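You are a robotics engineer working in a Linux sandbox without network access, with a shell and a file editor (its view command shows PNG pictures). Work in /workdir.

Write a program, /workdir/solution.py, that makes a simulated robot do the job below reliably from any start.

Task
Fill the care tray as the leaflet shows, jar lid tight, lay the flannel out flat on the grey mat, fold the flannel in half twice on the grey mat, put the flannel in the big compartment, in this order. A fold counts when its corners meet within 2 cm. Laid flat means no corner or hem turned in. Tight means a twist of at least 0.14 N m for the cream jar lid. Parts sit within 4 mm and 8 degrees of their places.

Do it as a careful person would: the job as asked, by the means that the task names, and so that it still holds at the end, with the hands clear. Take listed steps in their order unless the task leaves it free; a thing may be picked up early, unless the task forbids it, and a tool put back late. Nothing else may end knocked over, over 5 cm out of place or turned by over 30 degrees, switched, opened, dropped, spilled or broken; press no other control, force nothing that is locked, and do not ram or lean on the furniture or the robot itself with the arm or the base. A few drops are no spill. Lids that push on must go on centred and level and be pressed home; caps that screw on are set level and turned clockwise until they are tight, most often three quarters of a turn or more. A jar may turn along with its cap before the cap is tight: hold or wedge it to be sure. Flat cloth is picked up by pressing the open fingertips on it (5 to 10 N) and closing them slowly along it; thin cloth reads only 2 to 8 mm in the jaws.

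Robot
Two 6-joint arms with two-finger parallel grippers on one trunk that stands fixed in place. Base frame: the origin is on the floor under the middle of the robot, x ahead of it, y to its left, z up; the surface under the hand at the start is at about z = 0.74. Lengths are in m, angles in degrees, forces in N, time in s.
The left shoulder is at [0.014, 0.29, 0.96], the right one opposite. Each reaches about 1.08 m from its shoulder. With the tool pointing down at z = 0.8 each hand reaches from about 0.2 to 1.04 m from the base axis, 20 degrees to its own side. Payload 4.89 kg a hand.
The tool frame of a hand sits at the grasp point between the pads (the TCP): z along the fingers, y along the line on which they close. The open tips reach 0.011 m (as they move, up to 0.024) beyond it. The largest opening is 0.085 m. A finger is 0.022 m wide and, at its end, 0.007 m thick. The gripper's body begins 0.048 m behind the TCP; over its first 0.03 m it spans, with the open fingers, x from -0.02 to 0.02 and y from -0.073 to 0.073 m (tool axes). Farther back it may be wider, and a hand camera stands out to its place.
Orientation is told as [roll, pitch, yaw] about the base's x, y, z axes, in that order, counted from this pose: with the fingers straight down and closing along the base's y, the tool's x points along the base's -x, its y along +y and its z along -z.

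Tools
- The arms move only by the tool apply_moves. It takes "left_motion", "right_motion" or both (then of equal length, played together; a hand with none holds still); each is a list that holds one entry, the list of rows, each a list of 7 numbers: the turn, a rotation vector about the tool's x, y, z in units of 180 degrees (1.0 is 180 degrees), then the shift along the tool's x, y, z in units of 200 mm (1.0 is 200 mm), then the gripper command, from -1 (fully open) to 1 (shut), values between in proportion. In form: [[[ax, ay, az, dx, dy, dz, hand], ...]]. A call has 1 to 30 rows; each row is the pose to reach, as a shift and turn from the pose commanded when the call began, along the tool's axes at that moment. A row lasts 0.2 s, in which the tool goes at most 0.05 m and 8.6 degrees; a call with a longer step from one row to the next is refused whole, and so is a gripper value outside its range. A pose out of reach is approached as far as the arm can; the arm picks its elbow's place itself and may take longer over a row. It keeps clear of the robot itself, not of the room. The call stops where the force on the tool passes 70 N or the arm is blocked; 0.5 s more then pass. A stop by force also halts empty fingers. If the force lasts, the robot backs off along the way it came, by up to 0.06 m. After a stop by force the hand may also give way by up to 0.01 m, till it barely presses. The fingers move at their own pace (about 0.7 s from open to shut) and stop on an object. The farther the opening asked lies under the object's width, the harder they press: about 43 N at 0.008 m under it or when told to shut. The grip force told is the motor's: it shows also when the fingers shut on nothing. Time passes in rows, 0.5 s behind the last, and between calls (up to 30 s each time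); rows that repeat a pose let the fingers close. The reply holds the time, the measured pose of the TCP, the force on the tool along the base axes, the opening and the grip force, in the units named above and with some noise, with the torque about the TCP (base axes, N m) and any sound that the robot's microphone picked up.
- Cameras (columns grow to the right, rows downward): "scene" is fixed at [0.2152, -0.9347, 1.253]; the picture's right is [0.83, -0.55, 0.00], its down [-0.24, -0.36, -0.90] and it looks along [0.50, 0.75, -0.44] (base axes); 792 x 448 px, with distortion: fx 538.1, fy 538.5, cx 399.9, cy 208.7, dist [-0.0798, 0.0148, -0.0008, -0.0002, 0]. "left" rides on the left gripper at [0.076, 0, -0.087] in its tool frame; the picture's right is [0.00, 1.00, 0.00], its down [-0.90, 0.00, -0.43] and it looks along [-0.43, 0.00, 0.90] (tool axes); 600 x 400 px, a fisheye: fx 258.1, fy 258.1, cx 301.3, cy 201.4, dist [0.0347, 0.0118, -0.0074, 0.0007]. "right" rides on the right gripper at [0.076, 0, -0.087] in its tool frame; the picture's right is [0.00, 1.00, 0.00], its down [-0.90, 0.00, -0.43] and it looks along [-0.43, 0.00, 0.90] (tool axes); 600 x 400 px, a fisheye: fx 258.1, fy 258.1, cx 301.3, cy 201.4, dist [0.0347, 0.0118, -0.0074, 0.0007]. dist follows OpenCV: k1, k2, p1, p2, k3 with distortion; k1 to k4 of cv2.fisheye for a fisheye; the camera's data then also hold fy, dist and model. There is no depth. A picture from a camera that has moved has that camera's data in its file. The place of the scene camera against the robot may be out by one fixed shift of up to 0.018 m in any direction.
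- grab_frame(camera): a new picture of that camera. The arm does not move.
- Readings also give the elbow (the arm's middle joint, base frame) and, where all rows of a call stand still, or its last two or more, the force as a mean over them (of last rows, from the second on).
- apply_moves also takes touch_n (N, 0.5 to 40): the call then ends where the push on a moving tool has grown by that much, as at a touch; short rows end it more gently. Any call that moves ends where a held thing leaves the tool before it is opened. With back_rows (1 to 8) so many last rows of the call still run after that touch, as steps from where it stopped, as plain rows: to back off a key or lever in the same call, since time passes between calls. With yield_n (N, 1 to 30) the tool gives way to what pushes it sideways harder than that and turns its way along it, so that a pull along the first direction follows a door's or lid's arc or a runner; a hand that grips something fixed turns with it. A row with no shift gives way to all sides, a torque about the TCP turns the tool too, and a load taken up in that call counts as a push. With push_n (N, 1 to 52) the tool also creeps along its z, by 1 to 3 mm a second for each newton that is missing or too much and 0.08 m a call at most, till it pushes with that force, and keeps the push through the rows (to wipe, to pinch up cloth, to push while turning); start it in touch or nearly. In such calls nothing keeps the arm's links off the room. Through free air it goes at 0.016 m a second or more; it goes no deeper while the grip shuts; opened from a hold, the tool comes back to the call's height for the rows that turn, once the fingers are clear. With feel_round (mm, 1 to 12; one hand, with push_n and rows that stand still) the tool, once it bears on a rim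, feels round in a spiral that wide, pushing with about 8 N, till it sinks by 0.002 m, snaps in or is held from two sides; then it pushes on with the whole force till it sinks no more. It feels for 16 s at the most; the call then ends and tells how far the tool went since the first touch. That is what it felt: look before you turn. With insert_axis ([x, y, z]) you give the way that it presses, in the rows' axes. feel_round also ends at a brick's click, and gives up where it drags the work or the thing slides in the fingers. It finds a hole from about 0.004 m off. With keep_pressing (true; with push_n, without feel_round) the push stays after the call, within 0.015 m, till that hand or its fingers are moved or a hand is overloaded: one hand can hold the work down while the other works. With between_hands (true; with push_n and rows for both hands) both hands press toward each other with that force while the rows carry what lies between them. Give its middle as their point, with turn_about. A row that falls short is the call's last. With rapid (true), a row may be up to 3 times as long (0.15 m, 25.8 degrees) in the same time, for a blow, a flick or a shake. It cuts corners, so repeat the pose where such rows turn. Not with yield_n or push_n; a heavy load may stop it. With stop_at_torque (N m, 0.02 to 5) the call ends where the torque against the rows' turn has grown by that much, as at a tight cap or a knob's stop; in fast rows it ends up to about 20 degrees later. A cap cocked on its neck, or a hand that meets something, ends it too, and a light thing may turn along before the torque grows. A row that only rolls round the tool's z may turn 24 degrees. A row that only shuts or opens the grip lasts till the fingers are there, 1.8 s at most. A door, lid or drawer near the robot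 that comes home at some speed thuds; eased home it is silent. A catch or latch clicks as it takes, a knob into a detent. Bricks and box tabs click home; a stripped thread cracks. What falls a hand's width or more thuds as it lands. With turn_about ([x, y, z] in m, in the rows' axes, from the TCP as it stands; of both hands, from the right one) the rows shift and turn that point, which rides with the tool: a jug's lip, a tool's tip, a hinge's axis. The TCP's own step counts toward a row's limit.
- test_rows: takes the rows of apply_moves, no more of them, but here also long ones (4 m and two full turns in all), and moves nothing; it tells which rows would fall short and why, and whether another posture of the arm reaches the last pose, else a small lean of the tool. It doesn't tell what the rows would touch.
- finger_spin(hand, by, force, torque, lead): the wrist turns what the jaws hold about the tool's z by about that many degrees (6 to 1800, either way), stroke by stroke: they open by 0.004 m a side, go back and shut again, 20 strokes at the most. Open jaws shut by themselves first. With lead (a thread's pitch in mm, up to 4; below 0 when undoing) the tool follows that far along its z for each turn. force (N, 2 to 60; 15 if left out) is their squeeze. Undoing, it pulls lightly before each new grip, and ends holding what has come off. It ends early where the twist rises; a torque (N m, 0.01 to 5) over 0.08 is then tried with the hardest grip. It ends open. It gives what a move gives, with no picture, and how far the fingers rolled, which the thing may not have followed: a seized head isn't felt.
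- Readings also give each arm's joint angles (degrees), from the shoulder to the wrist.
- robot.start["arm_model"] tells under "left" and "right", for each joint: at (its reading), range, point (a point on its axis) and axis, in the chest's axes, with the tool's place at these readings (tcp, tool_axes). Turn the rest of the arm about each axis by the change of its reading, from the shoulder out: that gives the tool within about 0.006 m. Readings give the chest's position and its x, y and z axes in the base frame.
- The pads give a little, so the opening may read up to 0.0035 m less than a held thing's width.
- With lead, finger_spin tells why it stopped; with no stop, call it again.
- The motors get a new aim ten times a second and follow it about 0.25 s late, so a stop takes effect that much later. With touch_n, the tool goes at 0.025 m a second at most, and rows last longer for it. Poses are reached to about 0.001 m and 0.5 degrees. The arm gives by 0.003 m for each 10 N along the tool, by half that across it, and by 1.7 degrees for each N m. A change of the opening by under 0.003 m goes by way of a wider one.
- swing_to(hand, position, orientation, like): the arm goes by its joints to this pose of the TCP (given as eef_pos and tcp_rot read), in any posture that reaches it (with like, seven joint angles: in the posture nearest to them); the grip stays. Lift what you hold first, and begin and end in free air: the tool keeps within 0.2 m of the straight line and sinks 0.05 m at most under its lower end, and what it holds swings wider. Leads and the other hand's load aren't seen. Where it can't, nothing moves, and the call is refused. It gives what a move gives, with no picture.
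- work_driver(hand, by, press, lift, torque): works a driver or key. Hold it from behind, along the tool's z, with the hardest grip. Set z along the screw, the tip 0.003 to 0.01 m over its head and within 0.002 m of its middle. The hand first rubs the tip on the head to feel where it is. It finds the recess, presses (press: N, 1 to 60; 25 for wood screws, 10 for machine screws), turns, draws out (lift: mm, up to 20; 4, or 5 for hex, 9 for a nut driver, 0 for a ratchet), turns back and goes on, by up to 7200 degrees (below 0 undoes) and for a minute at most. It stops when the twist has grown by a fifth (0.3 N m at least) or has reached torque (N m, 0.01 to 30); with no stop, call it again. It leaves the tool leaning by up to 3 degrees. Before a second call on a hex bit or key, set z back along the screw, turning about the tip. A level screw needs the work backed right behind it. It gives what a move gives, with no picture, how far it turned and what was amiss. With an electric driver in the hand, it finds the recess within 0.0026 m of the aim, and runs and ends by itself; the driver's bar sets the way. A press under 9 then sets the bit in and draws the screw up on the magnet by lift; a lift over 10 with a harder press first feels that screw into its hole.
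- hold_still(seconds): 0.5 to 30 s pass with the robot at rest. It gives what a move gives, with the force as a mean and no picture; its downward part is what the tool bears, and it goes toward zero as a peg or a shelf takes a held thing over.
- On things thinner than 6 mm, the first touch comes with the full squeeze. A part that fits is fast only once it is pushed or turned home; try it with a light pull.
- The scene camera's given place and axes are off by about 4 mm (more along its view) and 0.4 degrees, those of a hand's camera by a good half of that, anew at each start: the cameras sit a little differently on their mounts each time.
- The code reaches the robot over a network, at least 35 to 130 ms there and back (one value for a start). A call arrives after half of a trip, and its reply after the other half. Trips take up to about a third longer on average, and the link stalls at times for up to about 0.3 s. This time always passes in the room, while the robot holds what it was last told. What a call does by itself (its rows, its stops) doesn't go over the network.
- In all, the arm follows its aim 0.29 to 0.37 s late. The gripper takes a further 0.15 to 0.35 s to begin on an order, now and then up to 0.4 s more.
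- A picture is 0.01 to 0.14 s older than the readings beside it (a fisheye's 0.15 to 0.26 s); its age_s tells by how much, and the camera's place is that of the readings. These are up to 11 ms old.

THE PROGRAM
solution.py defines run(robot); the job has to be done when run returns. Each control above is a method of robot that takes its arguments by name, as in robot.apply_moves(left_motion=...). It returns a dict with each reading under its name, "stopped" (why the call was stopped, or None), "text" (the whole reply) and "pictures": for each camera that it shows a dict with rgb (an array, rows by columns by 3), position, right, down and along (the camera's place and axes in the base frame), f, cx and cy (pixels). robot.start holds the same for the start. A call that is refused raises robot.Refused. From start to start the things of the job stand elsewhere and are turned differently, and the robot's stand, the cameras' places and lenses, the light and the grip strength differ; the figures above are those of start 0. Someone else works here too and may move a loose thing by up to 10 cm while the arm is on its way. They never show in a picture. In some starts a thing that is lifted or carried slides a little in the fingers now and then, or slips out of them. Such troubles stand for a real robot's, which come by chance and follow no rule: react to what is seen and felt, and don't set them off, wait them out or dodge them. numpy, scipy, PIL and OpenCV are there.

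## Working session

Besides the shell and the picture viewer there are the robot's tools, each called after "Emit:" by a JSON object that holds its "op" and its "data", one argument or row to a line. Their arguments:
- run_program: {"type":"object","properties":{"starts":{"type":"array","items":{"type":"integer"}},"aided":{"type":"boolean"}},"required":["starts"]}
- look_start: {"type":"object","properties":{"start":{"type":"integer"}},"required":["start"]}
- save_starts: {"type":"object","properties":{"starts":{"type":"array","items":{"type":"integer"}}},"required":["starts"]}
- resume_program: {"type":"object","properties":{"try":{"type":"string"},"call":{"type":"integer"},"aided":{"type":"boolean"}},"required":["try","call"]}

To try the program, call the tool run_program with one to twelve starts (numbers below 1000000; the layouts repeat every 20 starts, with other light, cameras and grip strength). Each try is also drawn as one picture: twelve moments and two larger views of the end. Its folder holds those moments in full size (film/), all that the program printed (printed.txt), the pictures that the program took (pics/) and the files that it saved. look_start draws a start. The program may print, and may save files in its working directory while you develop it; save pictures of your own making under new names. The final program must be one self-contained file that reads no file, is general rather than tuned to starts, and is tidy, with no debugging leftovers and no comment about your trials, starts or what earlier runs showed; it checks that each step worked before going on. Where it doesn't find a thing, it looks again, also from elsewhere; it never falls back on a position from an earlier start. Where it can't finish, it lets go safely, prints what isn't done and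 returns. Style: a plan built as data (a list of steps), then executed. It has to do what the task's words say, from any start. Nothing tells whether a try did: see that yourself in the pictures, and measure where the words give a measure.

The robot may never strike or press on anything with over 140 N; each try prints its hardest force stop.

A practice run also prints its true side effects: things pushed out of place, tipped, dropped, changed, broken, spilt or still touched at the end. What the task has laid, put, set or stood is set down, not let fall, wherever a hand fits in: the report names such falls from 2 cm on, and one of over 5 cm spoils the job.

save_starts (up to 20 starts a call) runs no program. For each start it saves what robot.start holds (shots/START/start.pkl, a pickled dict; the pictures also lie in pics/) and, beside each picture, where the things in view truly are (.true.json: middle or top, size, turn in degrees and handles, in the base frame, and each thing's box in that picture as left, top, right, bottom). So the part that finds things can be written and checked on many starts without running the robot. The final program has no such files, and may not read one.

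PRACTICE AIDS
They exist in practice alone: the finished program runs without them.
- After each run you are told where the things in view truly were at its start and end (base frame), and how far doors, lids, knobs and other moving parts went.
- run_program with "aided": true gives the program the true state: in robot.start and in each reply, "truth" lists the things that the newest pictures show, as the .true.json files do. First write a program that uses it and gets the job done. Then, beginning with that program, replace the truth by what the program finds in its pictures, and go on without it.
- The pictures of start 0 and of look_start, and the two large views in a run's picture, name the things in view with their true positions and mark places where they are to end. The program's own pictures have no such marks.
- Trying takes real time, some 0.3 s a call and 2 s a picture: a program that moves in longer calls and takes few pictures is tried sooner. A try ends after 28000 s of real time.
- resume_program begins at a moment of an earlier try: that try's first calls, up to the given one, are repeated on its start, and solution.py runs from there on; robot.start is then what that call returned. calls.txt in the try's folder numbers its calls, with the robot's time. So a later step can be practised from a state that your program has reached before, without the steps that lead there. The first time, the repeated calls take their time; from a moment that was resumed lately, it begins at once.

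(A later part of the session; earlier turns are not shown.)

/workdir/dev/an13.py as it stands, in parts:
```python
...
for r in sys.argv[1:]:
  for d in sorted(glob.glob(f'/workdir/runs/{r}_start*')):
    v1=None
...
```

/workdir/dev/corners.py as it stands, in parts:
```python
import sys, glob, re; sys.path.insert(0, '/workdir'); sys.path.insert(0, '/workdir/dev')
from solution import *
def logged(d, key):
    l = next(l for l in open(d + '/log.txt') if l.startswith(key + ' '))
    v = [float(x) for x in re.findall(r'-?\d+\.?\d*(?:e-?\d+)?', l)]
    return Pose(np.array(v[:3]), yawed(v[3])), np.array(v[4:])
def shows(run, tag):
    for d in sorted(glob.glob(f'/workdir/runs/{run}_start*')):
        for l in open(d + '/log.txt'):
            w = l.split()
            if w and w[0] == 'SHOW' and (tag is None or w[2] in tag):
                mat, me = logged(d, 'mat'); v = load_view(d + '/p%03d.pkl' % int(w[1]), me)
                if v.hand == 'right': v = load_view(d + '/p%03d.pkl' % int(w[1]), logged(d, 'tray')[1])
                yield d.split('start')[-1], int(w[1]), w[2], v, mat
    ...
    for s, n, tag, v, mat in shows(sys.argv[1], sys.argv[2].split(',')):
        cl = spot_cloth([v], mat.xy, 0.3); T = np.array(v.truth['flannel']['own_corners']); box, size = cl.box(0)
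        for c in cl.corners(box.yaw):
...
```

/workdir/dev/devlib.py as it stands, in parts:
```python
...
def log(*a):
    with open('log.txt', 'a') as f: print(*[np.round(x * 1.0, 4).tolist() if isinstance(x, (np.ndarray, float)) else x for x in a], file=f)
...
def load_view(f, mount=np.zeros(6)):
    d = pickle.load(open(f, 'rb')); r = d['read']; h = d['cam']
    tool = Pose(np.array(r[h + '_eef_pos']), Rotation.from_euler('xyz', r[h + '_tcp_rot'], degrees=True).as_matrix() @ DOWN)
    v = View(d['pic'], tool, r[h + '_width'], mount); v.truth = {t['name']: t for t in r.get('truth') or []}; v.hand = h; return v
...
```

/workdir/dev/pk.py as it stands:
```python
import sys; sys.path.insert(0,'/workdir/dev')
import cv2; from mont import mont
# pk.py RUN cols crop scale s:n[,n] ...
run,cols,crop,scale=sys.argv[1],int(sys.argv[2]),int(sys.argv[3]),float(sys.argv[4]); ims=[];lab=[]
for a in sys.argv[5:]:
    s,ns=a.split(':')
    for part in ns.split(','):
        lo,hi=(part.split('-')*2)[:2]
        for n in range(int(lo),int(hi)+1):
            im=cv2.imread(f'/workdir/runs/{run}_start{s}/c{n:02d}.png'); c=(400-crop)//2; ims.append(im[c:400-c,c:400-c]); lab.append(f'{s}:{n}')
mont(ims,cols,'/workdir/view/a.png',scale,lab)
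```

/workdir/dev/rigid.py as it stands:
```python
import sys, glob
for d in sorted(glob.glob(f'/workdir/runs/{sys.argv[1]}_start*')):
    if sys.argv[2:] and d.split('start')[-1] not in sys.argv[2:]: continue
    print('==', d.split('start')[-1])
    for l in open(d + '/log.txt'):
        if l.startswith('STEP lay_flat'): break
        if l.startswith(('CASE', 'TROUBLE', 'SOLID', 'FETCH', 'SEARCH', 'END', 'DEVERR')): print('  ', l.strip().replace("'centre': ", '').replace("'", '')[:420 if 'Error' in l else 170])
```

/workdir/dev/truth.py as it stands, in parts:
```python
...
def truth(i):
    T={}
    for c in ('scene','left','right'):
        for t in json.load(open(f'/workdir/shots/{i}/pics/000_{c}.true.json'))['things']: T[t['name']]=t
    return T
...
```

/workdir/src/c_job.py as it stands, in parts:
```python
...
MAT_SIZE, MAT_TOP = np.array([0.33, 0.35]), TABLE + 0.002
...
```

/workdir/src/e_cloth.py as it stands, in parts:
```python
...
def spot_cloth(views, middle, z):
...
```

```bash
cd /workdir; python3 dev/story2.py 057 2>&1 | cut -c1-520; for d in runs/057_start*; do echo "== $d"; grep -h "UNEVEN\|TRIAL\|HANGW\|TROUBLE" $d/log.txt | cut -c1-110 | tr '\n' ';'; echo; done; python3 dev/an11.py 057
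```

```text
160 
   t38 .25D16 .36R .55R .80N i1.03 i1.03 [6:FLAT] [7:fold1 2 7] [8:fold2 15] w5.6 !stopped in row 3 (right hand): the held thing left 
   t332 .27D40 .53R .58N i1.00 i1.00 .88N i1.02 i1.02 i1.02 i1.02
161 
   t35 .26D16 .38R .87N i1.04 i1.04 [5:FLAT] [6:fold1 4 5] [7:fold2 11] w4.0 [8:fold2 10] w3.0 [9:fold2 88] !wrecked 
   t337 .34D40 .27D16 .35R .77R .79N+ i.99 i.99 i1.01
163 
   t40 .26D16 .39R+ .62N i1.02 i1.02 i1.05 [6:FLAT] [7:fold1 2 2] [8:fold2 12] w3.4 [9:fold2 15] w4.0 [10:fold2 36] w4.9 [11:fold2 54] w3.3 !the flannel is not inside the big compartment 
   t451 .30D40 .25D16 .38R .41R
164 
   t37 .32R .94N+ i1.03 i1.03 [4:FLAT] [5:fold1 4 7] [6:fold2 13] w6.7 [7:fold2 14] w3.3 [8:fold2 14] w2.6 [9:fold2 36]+ w2.4 !the flannel is not inside the big compartment 
   t391 .35D40 !the right hand fell short 
   t411 .33D16 .29D16 .47R .86N+
165 
   t40 .35D16 .48R+ .67R+ .81N i1.02 i1.02 1.03N i1.03 i1.03 [9:FLAT] [10:fold1 7 19] [11:fold2 15] w6.1 [12:fold2 16] w2.9 [13:fold2 30] w2.2 [14:fold2 98] w2.4 [15:stowed 92] DONE 0 t540
166 
   t37 .34D16 .44R .79N i1.03 i1.03 [5:FLAT] [6:fold1 1 2] [7:fold2 12] w4.4 [8:fold2 20] w3.3 [9:fold2 19] w3.2 [10:fold2 31] !wrecked 
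   t355 .22D40 .48R .49R .57N .47R
168 
   t37 .27D16 .35R+ .67N i.98 i.98 i.97 i.97 i.97 i.97 .96N i.99 i.99 i1.02 i1.02 [14:FLAT] [15:fold1 2 8] [16:fold2 18] w5.3 !stopped in row 3 (right hand): the held thing left 
   t488 .27D40 .38R
170 
   t39 .28D16 .32D16 .35R .54R .88N+ i1.01 i1.01 i1.02 i1.02 1.02R+ .87N i1.03 i1.03 i1.05 [14:FLAT] [15:fold1 10 18] [16:fold2 25] w5.7 [17:fold2 47] w2.0 [18:fold2 87] w2.5 [19:fold2 72] !wrecked 
   t627
174 
   t39 .25D16 .38R .39Rxslip .75R .88N i1.02 i1.02 [7:FLAT] [8:fold1 2 5] [9:fold2 12] w2.6 [10:fold2 48] w3.3 [11:fold2 114] !wrecked 
   t421 .35D40 .40R+ .60R++
175 
   t39 .28D16 .47R+ .87N i1.00 i1.00 .93N i1.04 i1.04 i1.05 [9:FLAT] [10:fold1 7 15] [11:fold2 14] w3.1 [12:fold2 15] w3.7 [13:fold2 43] w2.2 [14:fold2 50] w2.8 [15:stowed 70] DONE 0 t506
178 
   t40 .27D16 .32R .42R .85N i1.02 i1.02 i1.01 [7:FLAT] [8:fold1 10 20] [9:fold2 49] w4.0 [10:fold2 50] w3.4 [11:fold2 37] w2.3 [12:fold2 44] w3.2 !the flannel is not inside the big compartment 
   t554 .36D40 !stopped in row 5 (right hand): the force on the to 
   t575
179 
   t37 .25D16 .33R .55N i1.03 i1.03 i1.04 [6:FLAT] [7:fold1 1 2] [8:fold2 11] w3.0 [9:fold2 11] w3.2 [10:fold2 38] w3.2 [11:fold2 32] !wrecked 
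   t390 .21D40 .30D16 .22D16 .41R .40R
== runs/057_start160
UNEVEN 0 False -0.0035 -0.003 0.029;TRIAL F14 w 5.6;TROUBLE t322 Blocked stopped in row 3 (right hand): the held thing left the tool; the commanded pose is now th;
== runs/057_start161
UNEVEN 0 False -0.007 -0.003 0.026;TRIAL S24 w 4.0;HANGW 3.5;TRIAL F24 w 3.0;HANGW 2.7;TROUBLE t329 Trouble wrecked ;
== runs/057_start163
UNEVEN 0 False -0.007 -0.003 0.026;TRIAL S24 w 3.4;HANGW 3.4;TRIAL F24 w 4.0;HANGW 4.0;TRIAL F14 w 4.9;HANGW 2.0;TRIAL S24 w 3.3;TROUBLE t445 Trouble the flannel is not inside the big compartment ;
== runs/057_start164
UNEVEN 0 False -0.004 -0.003 0.029;TRIAL F14 w 6.7;TRIAL S24 w 3.3;HANGW 3.3;TRIAL F24 w 2.6;HANGW 1.8;TRIAL F14 w 2.4;TROUBLE t382 Trouble the flannel is not inside the big compartment ;TROUBLE t399 Blocked the right hand fell short ;
== runs/057_start165
UNEVEN 0 False -0.004 -0.003 0.026;TRIAL S24 w 6.1;TRIAL F24 w 2.9;HANGW 2.4;TRIAL F14 w 2.2;HANGW 2.2;TRIAL S24 w 2.4;
== runs/057_start166
UNEVEN 0 False -0.0025 -0.003 0.026;TRIAL F24 w 4.4;HANGW 4.4;TRIAL S24 w 3.3;HANGW 3.3;TRIAL F14 w 3.2;HANGW 2.6;TROUBLE t348 Trouble wrecked ;
== runs/057_start168
UNEVEN 0 False -0.005 -0.003 0.029;TRIAL F14 w 5.3;TROUBLE t480 Blocked stopped in row 3 (right hand): the held thing left the tool; the commanded pose is now th;
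== runs/057_start170
UNEVEN 0 False -0.0065 -0.003 0.026;TRIAL F24 w 5.7;HANGW 5.2;TRIAL S24 w 2.0;HANGW 2.0;TRIAL F14 w 2.5;HANGW 2.5;TROUBLE t619 Trouble wrecked ;
== runs/057_start174
UNEVEN 0 False -0.008 -0.003 0.026;TRIAL F24 w 2.6;HANGW 2.6;TRIAL S24 w 3.3;HANGW 3.3;TROUBLE t414 Trouble wrecked ;
== runs/057_start175
UNEVEN 0 False -0.002 -0.003 0.026;TRIAL S24 w 3.1;HANGW 3.1;TRIAL F24 w 3.7;HANGW 2.4;TRIAL F14 w 2.2;HANGW 2.2;TRIAL S24 w 2.8;
== runs/057_start178
UNEVEN 0 True -0.006 -0.003 0.026;UNEVEN 1 False -0.0145 -0.003 0.026;UNEVEN 2 False -0.0075 -0.005 0.026;TRIAL F24 w 4.0;HANGW 4.0;TRIAL S24 w 3.4;HANGW 3.4;TRIAL F14 w 2.3;HANGW 2.3;TRIAL F24 w 3.2;TROUBLE t545 Trouble the flannel is not inside the big compartment ;TROUBLE t565 Blocked stopped in row 5 (right hand): the force on the tool passed its limit at 74 N (the readin;
== runs/057_start179
UNEVEN 0 False -0.007 -0.003 0.026;TRIAL S24 w 3.0;HANGW 3.0;TRIAL F24 w 3.2;HANGW 2.9;TRIAL F14 w 3.2;HANGW 2.4;TROUBLE t382 Trouble wrecked ;
057:160  gap 15 along  -7  -1   4   1 | L-cB  -2.6  -9.1  L-cT  -1.0  R-cB   1.5 w 4.1>2.7/2.7/2.7 r2.3 | moved TL BL BT TT  19  17 -21 -22 lat   0   0   0  -3
057:168  gap 18 along  -7  -2   2   2 | L-cB  -2.4  -9.8  L-cT  -1.3  R-cB  -1.1 w 2.2>2.2/2.2/2.2 r3.7 | moved TL BL BT TT  20  19 -22 -22 lat   0   1   1  -2
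057:179  gap 11 along  -7  -1   3   1 | L-cB  -1.5  -9.1  L-cT  -1.3  R-cB   1.5 w 2.8>2.8/2.8/2.4 r2.6 | moved TL BL BT TT  18  18 -22 -24 lat  -1   0   2   1
057:164  gap 13 along  -7   1   4  -1 | L-cB  -0.4  -8.7  L-cT  -2.3  R-cB   0.8 w 3.3>2.9/2.9/2.9 r1.8 | moved TL BL BT TT  26  18 -21 -25 lat  -2   0   0  -2
057:166  gap 11 along  -8   0   2   0 | L-cB  -0.9 -10.3  L-cT  -0.6  R-cB  -0.2 w 2.5>2.5/2.5/2.5 r1.9 | moved TL BL BT TT  21  18 -20 -20 lat  -1  -1   0  -3
057:174  gap 12 along  -4   1   4  -1 | L-cB  -0.7  -7.7  L-cT  -0.5  R-cB  -0.0 w 3.7>3.7/3.7/3.0 r2.4 | moved TL BL BT TT  18  17 -20 -23 lat   0   1   1   0
057:175  gap 14 along  -8   1   4  -1 | L-cB  -7.9  -3.4  L-cT  -2.0  R-cB  -9.1 w 2.3>2.3/2.3/2.3 r2.2 | moved TL BL BT TT  22  19 -21 -21 lat  -1  -1   1  -2
057:161  gap 11 along  -7   0   2   0 | L-cB  -0.5 -14.1  L-cT   0.8  R-cB   1.8 w 3.8>3.8/3.8/3.8 r2.7 | moved TL BL BT TT  19  16 -19 -19 lat  -2  -1   0  -2
057:163  gap 12 along  -3   0   2   0 | L-cB  -1.2 -13.0  L-cT  -0.5  R-cB   0.9 w 3.2>2.5/2.5/2.5 r2.0 | moved TL BL BT TT  19  19 -23 -24 lat  -4  -2   0  -1
057:165  gap 15 along  -1   1  -4   2 | L-cB   5.3  -4.1  L-cT  -3.1  R-cB  10.1 w 2.4>2.4/2.4/2.4 r1.3 | moved TL BL BT TT  23  22 -15 -17 lat   3   3   0  -2
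057:170  gap 24 along -11   5  -4   4 | L-cB   8.1  -6.0  L-cT  -4.0  R-cB  11.7 w 2.3>2.3/2.3/2.3 r2.1 | moved TL BL BT TT  21  18 -19 -23 lat  -4  -2   0  -6
057:178  gap 50 along -31  13   0   0 | L-cB  -0.4  -0.6  L-cT  -2.2  R-cB  -9.5 w 3.2>1.7/1.7/34.2 r6.0 | moved TL BL BT TT  24  19 -12 -23 lat   2   4   2   4
```

```bash
cd /workdir
python3 dev/pk.py 057 4 310 1.15 165:9,10 170:14,15 175:9,10 178:7,8 161:5,6 166:5,6; for s in 165 170 175 178 161 166; do grep -h "SHOW.*FLAT\|LOC fold1" runs/057_start$s/log.txt | head -2 | cut -c1-200; done; python3 dev/rigid.py 056 132 137 | cut -c1-1500
```

```text
SHOW 122 FLAT s1.03 o0.97 FL [[0.622, 0.181, 0.744], [0.88, 0.169, 0.743], [0.884, -0.066, 0.743], [0.623, -0.084, 0.748]] open 0.97 top 0.753
LOC fold1 [[135, 4, -3], [122, -9, -6], [-130, 3, 1], [-126, 2, 7]] [269.0, 133.0]
SHOW 171 FLAT s1.05 o0.99 FL [[0.568, 0.183, 0.745], [0.828, 0.183, 0.743], [0.843, -0.077, 0.743], [0.589, -0.075, 0.743]] open 0.99 top 0.75
LOC fold1 [[137, 5, 1], [122, -7, -1], [-134, 2, 0], [-125, 0, -1]] [270.0, 133.0]
SHOW 117 FLAT s1.06 o1.00 FL [[0.529, 0.014, 0.743], [0.785, 0.024, 0.743], [0.798, 0.282, 0.745], [0.531, 0.279, 0.747]] open 1.0 top 0.752
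LOC fold1 [[-135, 4, 2], [-126, -8, -2], [132, 2, -4], [129, 3, 3]] [270.0, 133.0]
SHOW 99 FLAT s1.03 o0.98 FL [[0.784, -0.086, 0.745], [0.532, -0.09, 0.743], [0.536, 0.178, 0.744], [0.8, 0.174, 0.75]] open 0.98 top 0.754
LOC fold1 [[-131, -15, 1], [-133, 5, 1], [134, 5, 4], [130, 4, -5]] [268.0, 129.0]
SHOW 76 FLAT s1.05 o0.99 FL [[0.791, 0.235, 0.746], [0.524, 0.23, 0.743], [0.526, -0.035, 0.743], [0.794, -0.033, 0.747]] open 0.99 top 0.747
LOC fold1 [[134, -1, -2], [132, 0, 1], [-133, 1, 3], [-133, 0, -2]] [268.0, 133.0]
SHOW 79 FLAT s1.05 o1.00 FL [[0.746, 0.138, 0.743], [0.748, -0.13, 0.743], [0.48, -0.134, 0.743], [0.479, 0.133, 0.743]] open 1.0 top 0.748
LOC fold1 [[134, -1, 0], [-134, 0, -1], [-133, 1, 0], [132, 0, 1]] [268.0, 132.0]
== 132
   CASE black polish tin
   SOLID 41 black polish tin str 1.11 tilt 15 yaw -71 err [-2.0, -2.0, 1.0] {[0.674, -0.26, 0.757], yaw: 164.0, tilt: 0}
   FETCH black polish tin 0
   TROUBLE t84 Trouble the black polish tin is not in the fingers
   SOLID 55 black polish tin str 1.19 tilt 9 yaw -22 err [-2.0, -1.0, -0.0] {[0.705, -0.252, 0.757], yaw: 164.0, tilt: 0}
   FETCH black polish tin 0
   TROUBLE t112 Blocked stopped in row 1 (right hand): the force on the tool passed its limit at 70 N (the readings are from after the stop); the commanded pose is now the m
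   SOLID 68 black polish tin str 1.16 tilt 7 yaw -3 err [-2.0, -2.0, -0.0] {[0.709, -0.227, 0.757], yaw: 161.0, tilt: 0}
   FETCH black polish tin 0
   TROUBLE t140 Trouble the black polish tin is not in the fingers
   SOLID 82 black polish tin str 1.10 tilt 13 yaw 39 err [-2.0, -1.0, 0.0] {[0.71, -0.228, 0.757], yaw: 161.0, tilt: 0}
   FETCH black polish tin 0
   TROUBLE t171 Trouble the black polish tin is not in the fingers
   END FAILED t178 ERR [176.1, 96.1, 14.5] yaw 0 tilt 0
== 137
   CASE horsehair brush
   SOLID 42 horsehair brush str -0.06 tilt 72 yaw -43 err [-4.0, -3.0, -9.0] {[0.659, 0.054, 0.778], yaw: -44.0, tilt: 79}
   SOLID 56 horsehair brush str 0.03 tilt 77 yaw -22 err [-4.0, -5.0, -11.0] {[0.659, 0.054, 0.778], yaw: -44.0, tilt: 79}
   SOLID 70 horsehair brush str 0.07 tilt 78 yaw -15 err [-4.0, -3.0, -11.0] {[0.659, 0.054, 0.778], yaw: -44.0, tilt: 79}
   SOLID 84 horsehair brush str 0.02 tilt 77 yaw -16 err [-4.0, -4.0, -10.0] {[0.659, 0.054, 0.778], yaw: -44.0, tilt: 79}
   TROUBLE t162 Trouble the horsehair brush does not show clearly
   SOLID 102 horsehair brush str -0.06 tilt 72 yaw -56 err [-4.0, -5.0, -6.0] {[0.659, 0.054, 0.778], yaw: -44.0, tilt: 79}
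   SOLID 116 horsehair brush str 0.03 tilt 80 yaw -25 err [-5.0, -5.0, -9.0] {[0.659, 0.054, 0.778], yaw: -44.0, tilt: 79}
   SOLID 130 horsehair brush str 0.04 tilt 78 yaw -11 err [-5.0, -3.0, -11.0] {[0.659, 0.054, 0.778], yaw: -44.0, tilt: 79}
   SOLID 144 horsehair brush str 0.05 tilt 78 yaw -7 err [-3.0, -2.0, -10.0] {[0.659, 0.054, 0.778], yaw: -44.0, tilt: 79}
   TROUBLE t267 Trouble the horsehair brush does not show clearly
   END FAILED t272 ERR [59.5, -179.9, 0.0] yaw 38 tilt 79
```

View /workdir/view/a.png

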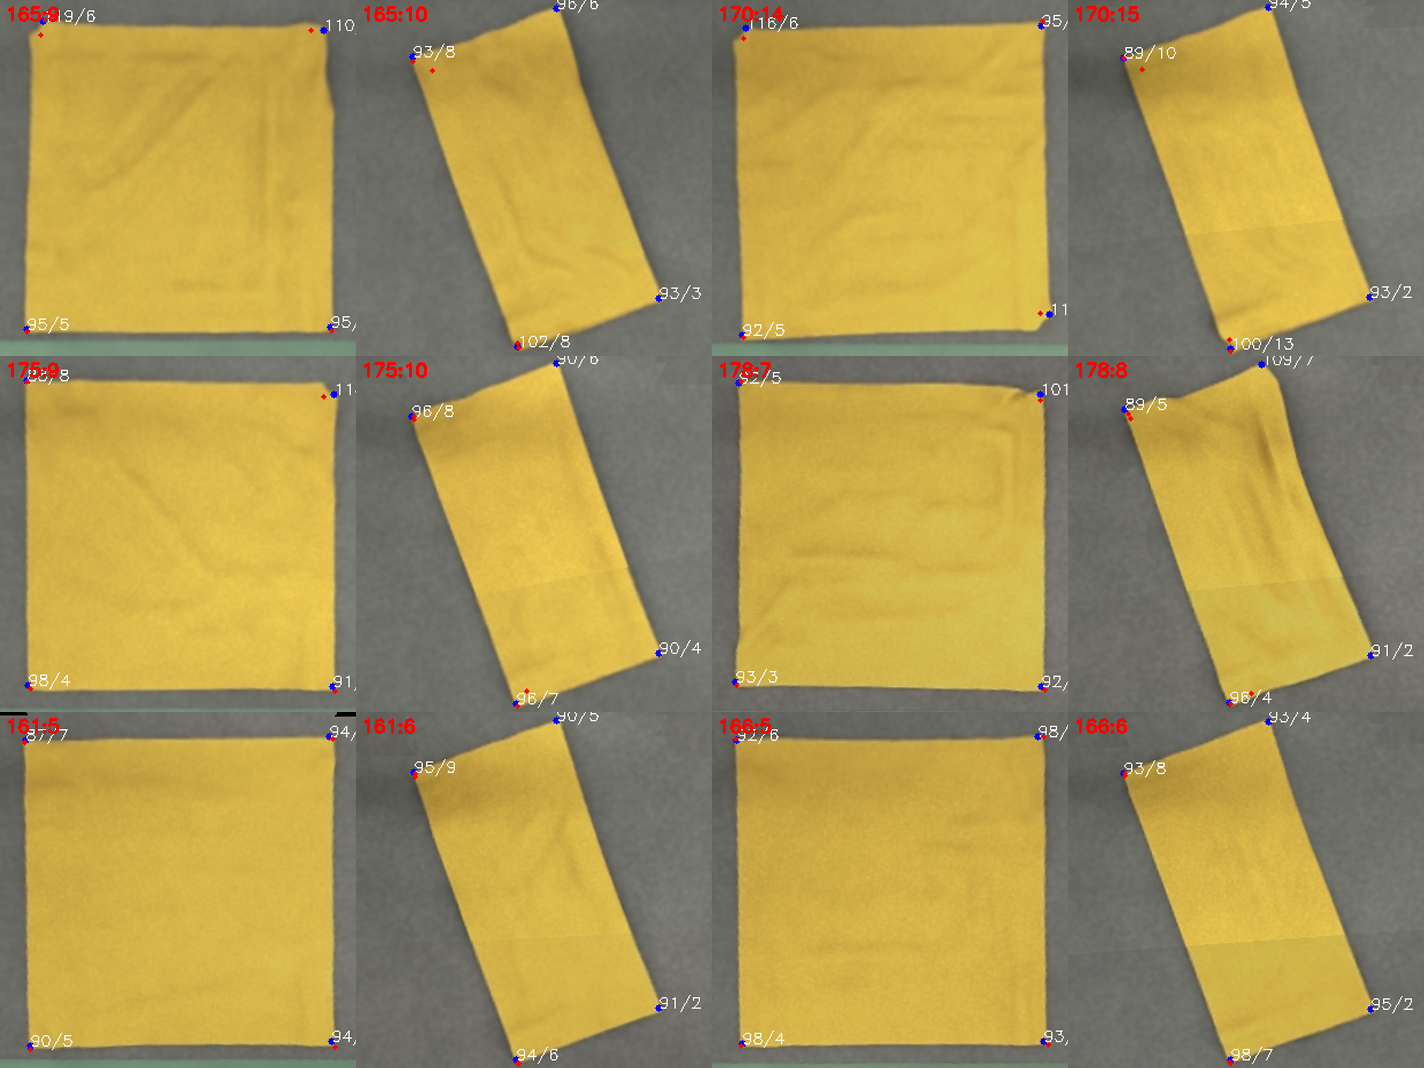

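```bash
cd /workdir; cat > dev/an14.py <<'E'
import sys, os, pickle; sys.path.insert(0,'/workdir/dev')
from corners import *
out={}
for r in sys.argv[1:]:
  for d in sorted(glob.glob(f'/workdir/runs/{r}_start*')):
    seq=[]; last=None; way=''
    for l in open(d+'/log.txt'):
        w=l.split()
        if w and w[1:2]==['pic']: pic=int(w[0][1:])
        if not w or w[0]!='SHOW' or 'FL' not in w or w[2] in('fold2','stowed','fold1'): continue
        if pic==last: continue
        last=pic
        try: v=load_view(d+'/p%03d.pkl'%pic,logged(d,'mat')[1])
        except Exception: continue
        T=np.array(v.truth['flannel']['own_corners']); m=np.array(v.truth['flannel']['centre'][:2]); share=float(w[3][1:])
        if share<0.5: seq.append((w[2],share,None)); continue
        c=spot_cloth([v],m,MAT_TOP+0.003)
        if c is None: continue
        dep=[cv2.pointPolygonTest(np.float32(c.outline*1000),tuple(np.float32(t[:2]*1000).tolist()),True) for t in T]
        seq.append((w[2],share,[('F' if t[0]>m[0] else 'N')+('L' if t[1]>m[1] else 'R') for t in T],dep,(T[:,2]-0.743)*1e3))
    out[d[14:]]=seq
    print(d[14:].replace('_start',':'),' '.join(('%.2f'%s[1])[-3:]+('' if s[2] is None else '{'+','.join('%d%s%d%s'%(k,s[2][k],s[3][k],'u' if s[4][k]<0.5 else '^') for k in range(4) if s[3][k]>3.5)+'}')+s[0][:1] for s in seq))
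E
time python3 dev/an14.py 056 057 054
```

```text
056:132 .27D .37R .44R .95{}N .03{}i .04{}F .25D .35R .89{3FL8^}N .01{3FL7u}i .00{1NR4^,3FL10u}R .44R .70{1FL15^,3NR14^}R .86{1NL10^,3FR12^}N .96{1NL8^,3FR14u}N .99{1NL8^,3FR14^}i
056:133 .26D .38R .57{1NR47u}R .63{0NR24^,1NR15^}N .65{0NR26^,1NR16^}R .67{}N .50{}D .30D .30D .41R .68{1FR8^}N .00{1FR6^}i .02{1FR4^}i .04{1FR4^}F .24D
056:134 .25D .34R .35R .82{3FL14^}N .02{1NR7u}i .02{1NR8u}N .03{}i .04{}i .04{}R .88{1FR11^}N .03{}i .05{}F .29D .36R .55{1NR4u}R
056:135 .28D .44R .97{}N .94{}N .00{}i .00{}R .89{0FR6^,3FL4^}N .04{3FL5^}i .05{3FL4^}i .05{3FL4^}F .29D .35R .43R .53{0FR14^}R .45R .81{1FR5^}N
056:136 .26D .34R .55{3NR6^}R .86{1FL3^}N .04{}i .05{}F .29D .30R .42R .88{3FL19^}N .01{}i .04{}i .04{}F
056:137 .35D .45R .75{}N .99{3NL4u}i .99{3NL3u}i .00{3NL4u}R .84{3FL8^}N .02{3FL5^}i .03{}i .05{}F .25D .39R .88{1FL11^}N
056:138 .27D .34R .35R .56{3NL10^}N .00{1NR3u}i .00{}R .87{1FR7^}N .03{1FR7^,2FL4^,3NL5u}i .05{3NL5u}i .05{3NL4u}R .94{0FR10^,3FL10^}N .04{1NR4u,3FL9^}i .05{1NR4u}i .04{1NR4u}R .87{}N .04{1FR4^,3NL6u}i .05{3NL7u}i .05{3NL7u}R
056:139 .25D .27D .28D .35D .37R .58{1NR26^}N .95{1FR15^}N .95{}R .88{3FL3^}N .02{}i .02{}i .03{}R .88{1FR4^,2FL5^}N .99{1FR5^}i .00{}i .01{}i .03{}F .29D .46R .72{2NR64^}R
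056:140 .25D .45R .45R .43R .47D .55{0NR79u,2FR54^}R .75{2FR43u,3FL5^}N .99{3FL3^}i .49R .94{}N .04{}i .05{}i .05{}F
056:141 .26D .44R .43R .53{1NR13u}R .83{2FL4^,3FR15^}N .02{3FR4u}i .03{3FR6u}R .88{}N .98{}N .00{3NR5^}i .94{}R .88{}N .02{}i .03{3FR5u}R .88{}N .00{}i .99{}i .00{}i .94{}N .00{}i
056:142 .24D .44R .45R .43R .40D .33R .65{3NR63^}N .92{1NL9u,3FR5^}N .99{0FL15u}i .02{0FL13u}i .02{0FL11u}R .92{}N .03{1FL4^}i .05{}F .29D .40R
056:143 .26D .44R .94{}N .97{}N .99{}i .94{}R .00{}N .99{}i .02{}i .04{}F .53{}N .02{}i .02{}i .01{}N .04{}i .03{}i .04{}F
057:160 .25D .36R .55{0NR4^,3NR16^}R .80{1FR6^,3NL3^}N .03{}i .05{}F .27D .53{0FR38^,2FR29^,3FL22^}R .58{2FR15u}N .00{}i .88{3FL9^}N .02{3FL3^}i .02{3FL7u}i
057:161 .26D .38R .87{}N .04{}i .05{}F .34D .27D .35R .77{1FL35^,2NL5^}R .79{2FL5^}N .99{}i .01{2FL6^}i
057:163 .26D .39R .62{1NR55^}N .02{}i .05{}i .05{}F .30D .25D .38R .41R
057:164 .32R .94{3FL8^}N .03{}i .06{}F .35D .33D .29D .47R .86{}N
057:165 .35D .48R .67{3NR60^}R .81{2FR4^}N .02{}i .03{}N .03{1FL7u,2FR5u}i .03{1FL6u,2FR5u}F
057:166 .34D .44R .79{1FR54^}N .03{}i .05{}F .22D .48R .49R .57{3FL4^}N .47R
057:168 .27D .35R .67{3NR58^}N .98{3FR6^}i .97{3FR3^}i .97{}i .96{}N .99{}i .02{}i .04{}F .27D .38R
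057:170 .28D .32D .35R .54{}R .88{}N .01{1NL3^}i .02{0FL4u}i .02{}R .87{1FL16^}N .03{3NR5u}i .05{1FL4u,3NR5u}i .05{1FL4u,3NR4u}F
057:174 .25D .38R .39R .75{0FR12^,3FL12^}R .88{2FL6^}N .02{2FL4u}i .04{}F .35D .40R .60{1FR13^,3NL8^}R
057:175 .28D .47R .87{1FR18u}N .00{1FR5u}i .93{1FR4u}N .04{1FR4u}i .05{1FR5u}i .06{1FR5u}F
057:178 .27D .32R .42R .85{0FR8u}N .02{0FR6u}i .01{}i .03{}F .36D
057:179 .25D .33R .55{}N .03{}i .04{}i .05{}F .21D .30D .22D .41R .40R
054:100 .25i .386 .67{1NR43u}2 .92{0NR33u,3NL6u}1 .03{1FR5u}i .04{1FR5u}i .04{1FR5u}f .93{1NR3^}1 .02{3FL8^}i .04{3FL4^}i .05{3FL4^}F
054:101 .26i .415
054:103 .26i .51{3FR18u}3 .89{}0 .00{}i .93{}3 .95{}f .79{3FL3^}2 .03{}i .05{}F
054:104 .325 .91{3FL13^}0 .04{0FR4^}i .05{}i .06{}F .285 .374 .77{3FR6u}2 .98{3FR3^}i .02{}F
054:106 .34i .467 .85{3FL51u}1 .02{}i .05{}F .26i .263 .386 .437
054:107 .26i .325 .442 .69{1FL6^}0 .03{}i .05{}F .428 .83{1FL32u,2FR5^}0 .02{1FL12^,2FR5^}i .04{1FL5^}i .04{1FL5^}F
054:109 .27i .325 .65{1NR22u}2 .91{}3 .92{2FL19u}f .83{2NL5^,3FL9^}1 .98{1NR3u}i .04{3FL5^}i .04{1NR4u,3FL5u}f .93{1FR4^,2FL18^}1 .03{1FR5^}i .04{}F
054:111 .25i .293 .451 .385 .86{1FR11^}1 .02{1FR14^}i .04{1FR3^}F .27i .394
054:113 .25i .376 .88{3FR18u}0 .94{3FR17u}4 .58{0FL73u,2FR73^,3FL31u}1 .54{0NR59^,2FR62u}2 .70{0NR57u,3NR32^}4 .72{}4 .00{0NR4^}i .02{}i .04{}i .04{}F
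054:115 .28i .356 .57{1NR42u}1 .427 .493 .87{1NL11^}3 .04{1NL8^}i .05{}F .27i
054:116 .26i .392 .79{1NR53^}7 .76{1NR49^,3FR6^}9 .454 .86{0NL5^}2 .03{}i .05{3FL4^}F
054:118 .27i .365 .63{2NL26u,3NL56^}3 .76{2FL20^}1 .92{3NL15^}3 .94{3NL13^}f .83{}2 .02{1NR4u}i .05{1NR3u}i .05{1NR4u}f .95{2FL6^}1
real	0m45.689s
user	0m40.079s
sys	0m6.225s
```

```bash
cd /workdir
cat src/d_tray_fallen.py
```

```text
# ---------------------------------------------------------------- a part that has slipped or fallen

FREE_SPOT = np.array([-0.22, 0.0])          # from the mat's middle to the free bench in front of it
SHADE_BINS = (16, 36, 40)


def shade_bins(chart):
    light, red, blue = shades(cv2.GaussianBlur(chart.rgb, (0, 0), 0.7))
    scaled = (np.log(light) + 2.2) / 0.2, (red + 0.6) / 0.04, (blue + 1.4) / 0.05
    return np.ravel_multi_index([each.astype(int) for each in scaled], SHADE_BINS, mode="clip")


def frequency(bins):
    """How common each shade is among these."""
    counts = np.bincount(bins, minlength=np.prod(SHADE_BINS)).reshape(SHADE_BINS) / max(len(bins), 1)
    return gaussian_filter(counts, 0.8).ravel() + 1e-4


def standing(part, pose):
    """The points that span an upright part."""
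    return pose.carry(part.solid + UP * part.height / 2)


def lie(part, pose):
    """The yaw that a part has, or would have if it were rolled upright about its longer side."""
    return bearing(pose.R[:2, 0]) if part.size[0] > part.size[1] else pose.yaw


def own_shades(job, part):
    view, pose = job.looks[part]
    chart = Chart([view], pose.xy - 0.07, pose.xy + 0.07, pose.p[2] + part.height, 0.001)
    inside = cv2.erode(chart.behind(view, standing(part, pose)).astype(np.uint8), np.ones((3, 3))) > 0
    return frequency(shade_bins(chart)[inside & chart.seen])


def expected(job, part, chart, view):
    """Numbers the cells by what ought to show there: 0 for the bench, then the mat, the tray, its insert and each part."""
    tray = joined(*(rectangle(np.zeros(2), TRAY_SIZE + 0.003, z, 1, 0) for z in (0, RIM)))
    things = [job.mat.carry(rectangle(np.zeros(2), MAT_SIZE + 0.006, 0, 1, 0).points), job.tray.carry(tray.points),
              job.tray.carry(rectangle(INSERT[:2], INSERT_SIZE, INSERT_TOP, 1, 0).points),
              *(standing(other, pose) for other, pose in neighbours(job, part).items())]
    numbers = np.zeros(chart.seen.shape, int)
    for number, points in enumerate(things, 1):
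        numbers[chart.behind(view, points)] = number
    return np.where(chart.seen, numbers, -1)


def evidence(job, part, view, xy, reach=0.14):
    """A chart round a place, and for each cell how much more it looks like the part than like what ought to be there.

    The look of a wide surface is taken from the rest of it, beyond where the part itself could reach.
    """
    chart = Chart([view], xy - reach, xy + reach, TABLE + INSERT_TOP, reach / 93)
    numbers, bins, own = expected(job, part, chart, view), shade_bins(chart), own_shades(job, part) + 1.2e-4
    odds = np.zeros(chart.seen.shape)
    for row, column in np.ndindex(12, 12):
        block = np.s_[16 * row:16 * row + 16, 16 * column:16 * column + 16]
        beyond = np.linalg.norm(chart.xy - chart.xy[block].mean((0, 1)), axis=-1) > max(part.size) + 0.005
        for number in set(numbers[block].flat) - {-1}:
            usual = numbers == number
            usual &= beyond | ((usual & beyond).sum() < 0.4 * usual.sum())
            odds[block] += (numbers[block] == number) * np.log(own / frequency(bins[usual]))[bins[block]]
    ahead, aside = np.moveaxis(chart.xy - job.mat.xy, -1, 0)
    bench = (aside > 0.01 - BENCH_WIDTH) & ((ahead < MAT_SIZE[0] / 2) | (aside < -LEAFLET_REACH))
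    return chart, np.clip(odds, -1.5, np.where(bench & ~is_table(chart.rgb), 1.5, -0.5 * chart.seen))


def likeliest(part, charts, odds):
    blurred = gaussian_filter(sum(odds), 0.25 * np.mean(part.size) / charts[0].cell)
    return charts[0].xy[np.unravel_index(blurred.argmax(), blurred.shape)]


def fit_solid(job, part, views, xy):
    """The pose about its middle, turned in any way, that best explains the views; and the mean evidence for it."""
    charts, odds = zip(*(evidence(job, part, view, xy) for view in views))
    peak, solid = likeliest(part, charts, odds), part.solid
    on_insert = (np.abs(job.tray.inverse().carry(at(peak, 0)) - INSERT)[:2] < INSERT_SIZE / 2).all()
    floors = (TABLE + POCKET_FLOOR * on_insert,
              MAT_TOP if job.room_beside_tray(peak) > 0.03 else TABLE + POCKET_FLOOR + JAR.height)

    def pose_of(state):
        axes = turned(state[3:])
        return Pose(state[:3] - UP * (solid @ axes[2]).min(), axes)

    def covered(state):
        points = pose_of(state).carry(solid)
        return np.concatenate([each[chart.behind(view, points)] for view, chart, each in zip(views, charts, odds)])

    def misfit(state):
        return -covered(state).sum()

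    bounds = [*zip(peak - 0.025, peak + 0.025), floors, *[(-2 * np.pi, 2 * np.pi)] * 3]
    found = differential_evolution(misfit, bounds, maxiter=100, popsize=12, tol=0.002, seed=0, polish=False).x
    fits = []
    for turn in np.pi / 2 * np.array([(0, 0, 0), (1, 0, 0), (-1, 0, 0), (0, 1, 0), (0, -1, 0), (2, 0, 0)]):
        state = np.r_[found[:3], (Rotation.from_rotvec(found[3:]) * Rotation.from_rotvec(turn)).as_rotvec()]
        simplex = [state, *(state + np.diag([0.003, 0.003, -0.003, 0.15, 0.15, 0.15]))]
        fits.append(minimize(misfit, state, method="Nelder-Mead", bounds=bounds,
                             options={"initial_simplex": simplex, "maxfev": 250}))
    best = min(fits, key=lambda fit: fit.fun)
    pose = pose_of(best.x)
    upside_down = part is not JAR and pose.R[2, 2] < 0
    return pose.nudged((0, 0, 0, np.pi * upside_down, 0, 0)), -best.fun / max(len(covered(best.x)), 1)


def lying(job, part):
    """Looks from three sides at where the part should be; gives its pose about its middle, and the views."""
    xy = job.places[part].xy
    for attempt in range(4):
        views = [job.look("right", xy - 0.06 * heading(yaw), 0.21, yaw) for yaw in (-95, 0, 95)]
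        pose, strength = fit_solid(job, part, views, xy)
        if strength > 0.35 and np.linalg.norm(pose.xy - xy) < 0.06:
            return pose, views
        xy = pose.xy
        if strength <= 0.35:
            middle = job.mat.xy + (0, -0.25)
            xy = likeliest(part, *zip(*(evidence(job, part, view, middle, 0.42) for view in survey(job, attempt))))
    raise Trouble(f"the {part.name} does not show clearly")


def quarter_turns(job, part, pose, views):
    """How many quarter turns a part that lies on the bench is from standing upright."""
    top = pose.carry(part.solid)[:, 2].max()
    face = Pose(at(pose.xy, top), yawed(lie(part, pose))).carry(np.r_[part.outline(0, -0.008).points, part.outline(0, -0.016).points])
    seen = [shades(view.sample(view.project(face)[None])) for view in views]
    if part is BRUSH:
        return int(max(np.mean(beech(*each)) for each in seen) < 0.65)
    if abs(pose.R[2, 2]) < 0.7:
        return 1
    if part is LID:
        return 2 * (feel_height(job, Pose(at(pose.xy, top), np.eye(3)), 0.0, SHUT) < -0.004)
    if part in (BLACK_TIN, BROWN_TIN):
        return 2 * (min(np.median(light) for light, _, _ in seen) > 0.9)
    return 2 * (pose.R[2, 2] < 0)


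def skyline(job, part, xy):
    """How high the tray and the other parts stand at these places."""
    local = (xy - job.tray.xy) @ job.tray.R[:2, :2]
    areas = [(np.abs(local - middle[:2]) < size / 2).all(1)
             for middle, size in ((COMPARTMENT, COMPARTMENT_SIZE), (INSERT, INSERT_SIZE), (np.zeros(2), TRAY_SIZE))]
    height = job.tray.p[2] + np.select(areas, (COMPARTMENT_FLOOR, INSERT_TOP, RIM), 0.002)
    for other, pose in neighbours(job, part).items():
        height = np.maximum(height, (other.distance(pose, xy) < 0.002) * (pose.p[2] + other.height))
    return height


def grip_as_it_lies(job, part, pose):
    """The tool pose that best takes the part by two sides, clear of what stands round it; and its width there."""
    def option(yaw):
        along, closing = heading(yaw), heading(yaw + 90)
        width = np.ptp(pose.carry(part.solid)[:, :2] @ closing)
        own = np.abs(closing @ pose.R[:2])
        skew = np.arccos(min(own[:2].max() if part.symmetry else np.hypot(*own[:2]), 1))
        fingers = np.array([pose.xy + x * along + side * (width / 2 + y) * closing
                            for x in (-0.011, 0, 0.011) for y in (0.003, 0.01, 0.017) for side in (-1, 1)])
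        tips = max(pose.p[2] - 0.005, skyline(job, part, fingers).max() + 0.001)
        cost = skew / 0.15 + tips / 0.004 + width / 0.03 + abs(yaw) / 180 + 100 * (width > OPEN - 0.01)
        return cost, yaw, tips, width

    _, yaw, tips, width = min(map(option, range(-135, 136, 5)))
    axes = job.arms.leaning("right", upright(pose.xy, tips + 0.06, yaw)).R
    return Pose(at(pose.xy, tips) - tip_length(width) * axes[:, 2], axes), width


def set_down(job):
    """Sets what the fingers hold down on the free bench, with their line toward the shoulder."""
    arms, spot = job.arms, job.mat.xy + FREE_SPOT
    now = arms.pose("right")
    axes = yawed(bearing(spot - arms.shoulder["right"][:2]) - 90 - now.yaw) @ now.R
    travel(job, Pose(at(spot, 0.83), axes), 0.87, step=0.03)
    arms.feel("right", arms.pose("right").shifted(-0.075 * UP), touch_n=3)


def roll_over(job, part, pose, width, way):
    """Turns the part between the fingers by most of a quarter turn about their line, and lets it settle."""
    arms = job.arms
    level = upright(pose.xy, 0, arms.pose("right").yaw).R
    first, last = (-35, 45)[::way]

    def pitch(degrees):
        return turned(level[:, 1] * np.radians(degrees))

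    def resting(axes):
        return Pose(at(pose.xy, TABLE - (part.solid @ axes[2]).min()), axes)

    def round_it(degrees):
        axes = pitch(degrees) @ level
        tips = resting(pose.R).p + 0.004 * axes[:, 2]
        tips[2] = max(tips[2], TABLE + 0.002 + 0.011 * abs(axes[2, 0]))
        return Pose(tips - tip_length(width) * axes[:, 2], axes)

    arms.go("right", min(width + 0.01, OPEN), round_it(0), round_it(first), step=0.01)
    close_on(job, part, width)
    held = resting(pose.R).inverse() @ arms.pose("right")
    arms.go("right", *((resting(pitch(turn) @ pose.R) @ held).shifted(0.015 * UP) for turn in np.linspace(0, last - first, 4)),
            step=0.01)
    arms.feel("right", arms.pose("right").shifted(-0.025 * UP), step=0.002, touch_n=3)
    return resting(pitch(90 * way) @ pose.R)


def fetch(job, part, pose, turns):
    """Takes the part as it lies to the free bench, and turns it over there by so many quarter turns."""
    arms = job.arms
    grip, width = grip_as_it_lies(job, part, pose)
    travel(job, grip.shifted(0.04 * UP), 0.88, min(width + SPARE + 0.004, OPEN))
    arms.feel("right", grip, touch_n=4)
    close_on(job, part, width)
    if not holding_part(job):
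        close_on(job, part, SHUT)
    if not holding_part(job):
        raise Trouble(f"the {part.name} is not in the fingers")
    held, width = arms.pose("right").inverse() @ pose, arms.width("right")
    set_down(job)
    pose = arms.pose("right") @ Pose(held.p * (1, 0, 1), held.R)
    way = 1 if np.cross(arms.pose("right").R[:, 1], pose.R[:, 2])[2] > 0 else -1
    for _ in range(turns):
        pose = roll_over(job, part, pose, width, way)
    job.places[part] = Pose(at(pose.xy, TABLE), yawed(lie(part, pose)))
    release(job)


def free_fingers(job, part):
    """After a mishap: sets the part down if it is still held, and lifts the hand."""
    if holding_part(job):
        set_down(job)
    if job.gripping:
        xy = job.arms.pose("right").xy
        job.places[part] = Pose(at(xy, ground(job, xy)), np.eye(3))
    release(job)


def stand_up(job, part):
    """Finds the part again, however it lies, and sees that it stands upright on the bench or sits in its pocket."""
    find_tray_again(job)
    if part not in job.looks or job.places[part] is None:
        return
    for _ in range(4):
        pose, views = lying(job, part)
        job.places[part] = Pose(at(pose.xy, ground(job, pose.xy)), yawed(lie(part, pose)))
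        on_bench = job.room_beside_tray(pose.xy) > 0 and pose.carry(part.solid)[:, 2].min() < MAT_TOP + 0.003
        at_pocket = part is not LID and np.linalg.norm(pose.xy - seat_of(job, part).xy) < 0.004
        turns = quarter_turns(job, part, pose, views) if on_bench or at_pocket else 0
        level = abs(pose.R[2, 0]) < 0.2 if part is BRUSH else pose.R[2, 2] > 0.94
        if not turns and on_bench and level:
            return
        if not turns and at_pocket and sits(job, part):
            job.seated.append(part)
            return
        fetch(job, part, pose, turns * (on_bench and part is not BRUSH))
    raise Trouble(f"the {part.name} does not stand upright")
```

```bash
cd /workdir; sed -n 1,75p src/d_tray.py; awk '/FETCH/{f=1} f{print} /TROUBLE/{if(f){f=0; n++; if(n>=3) exit}}' runs/056_start132/log.txt | cut -c1-200; grep "^tray" runs/056_start132/log.txt | head -1 | cut -c1-80
```

```text
# ---------------------------------------------------------------- the tray and its parts

INSERT_TOP, POCKET_FLOOR, RIM, COMPARTMENT_FLOOR = 0.029, 0.020, 0.032, 0.006
INSERT, INSERT_SIZE = np.array([0.0, 0.092, 0.0]), np.array([0.18, 0.138])
COMPARTMENT, COMPARTMENT_SIZE = np.array([0.0, -0.072, 0.0]), np.array([0.18, 0.18])
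PLAY = 0.003                # by so much a pocket is wider than its part
LEAFLET_REACH = 0.24        # so far to the right of the mat's middle the leaflet behind it may show
BENCH_WIDTH = 0.655         # from the middle of the mat to the board of other work on the right


def black(light, red, blue):
    return (between(red, -0.08, 0.1) & between(blue, -0.17, 0.03)) * np.interp(light, (0.65, 0.8, 1.3, 1.6), (1, 0.7, 0.6, 0))


def brown(light, red, blue):
    return between(blue, -0.7, -0.03) * np.interp(red, (0.04, 0.1, 0.22, 0.32), (0, 0.5, 0.6, 1))


def ochre(light, red, blue):
    return (blue < -0.47) & between(red, -0.12, 0.29) & (light > 0.7)


def beech(light, red, blue):
    return between(blue, -0.48, -0.23) & between(red, -0.04, 0.27) & (light > 1.05)


def white(light, red, blue):
    return (between(red, -0.1, 0.09) & between(blue, -0.35, 0.04)) * np.interp(light, (1.1, 1.5), (0, 1))


def azure(light, red, blue):
    return (blue > 0.05) & (red < -0.13)


@dataclass(frozen=True)
class Part:
    """A thing for the tray. Its pose is that of the middle of its underside."""
    name: str
    size: tuple
    band: tuple             # from what height to what height it shows that size
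    height: float
    symmetry: int           # the turn after which it looks the same; 0 if it is round
    colour: object
    pocket: tuple           # in the tray's frame
    grip_height: float      # where the fingertips go
    squeeze: float = OPEN   # how far under its width the jaws are sent

    @property
    def solid(self):
        """Points that span it, about its middle."""
        top = circle((0.0, 0.0), 0.35 * min(self.size), self.height)
        return joined(self.outline(0.0), self.outline(self.band[1]), top).points - UP * self.height / 2

    def outline(self, z, grown=0.0, centre=(0.0, 0.0)):
        if not self.symmetry:
            return circle(centre, (self.size[0] + grown) / 2, z)
        return rectangle(np.array(centre), np.add(self.size, grown), z, 0.003, 0.004)

    def distance(self, pose, xy):
        """How far places are from its footprint."""
        local = (xy - pose.xy) @ yawed(pose.yaw)[:2, :2]
        if not self.symmetry:
            return np.linalg.norm(local, axis=-1) - self.size[0] / 2
        return np.linalg.norm(np.maximum(np.abs(local) - np.array(self.size) / 2, 0), axis=-1)


BLACK_TIN = Part("black polish tin", (0.054, 0.054), (0.014, 0.0225), 0.023, 0, black, (-0.0561, 0.0598), 0.012)
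BROWN_TIN = Part("brown polish tin", (0.054, 0.054), (0.014, 0.0225), 0.023, 0, brown, (0.0561, 0.0598), 0.012)
SUEDE = Part("suede block", (0.021, 0.05), (0.001, 0.0255), 0.026, 180, ochre, (0.0, 0.0598), 0.012)
BRUSH = Part("horsehair brush", (0.1, 0.034), (0.018, 0.03), 0.032, 180, beech, (-0.0299, 0.1298), 0.014)
JAR = Part("shoe cream jar", (0.044, 0.044), (0.006, 0.034), 0.044, 90, white, (0.0591, 0.1282), 0.015)
LID = Part("cream jar lid", (0.041, 0.041), (0.0, 0.0135), 0.014, 0, azure, JAR.pocket, 0.003, 0.0045)
PARTS = (BLACK_TIN, BROWN_TIN, SUEDE, BRUSH, JAR, LID)
LID_BITE = 0.010            # so far the tight lid reaches down over the neck

FETCH black polish tin 0
#42 apply t=79  r [0.6716, -0.2629, 0.8349] [0.3, 0.1, -75.0] F[-0.3, 1.1, 0.3] w0.0723
#43 apply t=82 {'touch_n': 4} r [0.6714, -0.2618, 0.7911] [-0.2, -0.1, -75.0] F[-0.2, -0.1, -0.1] w0.0723
#44 apply t=83  r [0.6717, -0.2616, 0.7956] [-0.1, 0.1, -74.9] F[-2.7, -1.0, 11.2] w0.0001
#45 apply t=84  r [0.6716, -0.2616, 0.7956] [-0.1, 0.1, -74.9] F[-2.4, -0.9, 10.9] w0.0001
TROUBLE t84 Trouble the black polish tin is not in the fingers 
FETCH black polish tin 0
#56 apply t=109  r [0.704, -0.2526, 0.8108] [-0.3, -0.2, 0.2] F[-0.2, 0.3, -0.2] w0.0753
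#57 apply t=111 {'touch_n': 4} r [0.7032, -0.2534, 0.7863] [0.0, 0.1, -0.3] F[1.2, -0.2, 1.2] w0.0753 stopped in row 9 (right hand): touch
#58 apply t=113  r [0.7035, -0.2554, 0.7927] [-0.3, 0.0, 0.0] F[-1.0, -1.2, 4.5] w0.0001 stops so far: 1, the hardest at 70 N stopped in row 1 (right hand): the force on the tool passed its limit at 7
TROUBLE t112 Blocked stopped in row 1 (right hand): the force on the tool passed its limit at 70 N (the readings are from after the stop); the commanded pose is now the measured one 
FETCH black polish tin 0
#69 apply t=136  r [0.7055, -0.2289, 0.8326] [-0.1, 0.1, 35.3] F[-1.2, -0.3, -0.5] w0.0724 stops so far: 1, the hardest at 70 N
#70 apply t=138 {'touch_n': 4} r [0.7073, -0.2282, 0.793] [0.0, -0.3, 34.8] F[-0.5, -0.5, -0.2] w0.0724 stops so far: 1, the hardest at 70 N
#71 apply t=140  r [0.7072, -0.228, 0.7931] [0.0, -0.4, 34.8] F[0.8, 0.1, 0.7] w0.0002 stops so far: 1, the hardest at 70 N
#72 apply t=141  r [0.7072, -0.228, 0.7931] [0.0, -0.4, 34.8] F[0.7, -0.2, 0.1] w0.0002 stops so far: 1, the hardest at 70 N
TROUBLE t140 Trouble the black polish tin is not in the fingers 
tray [0.7975, -0.204, 0.74] -90.5381 [-0.0, 0.0037, 0.0044, -0.0054, 0.0015, 0.0
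```

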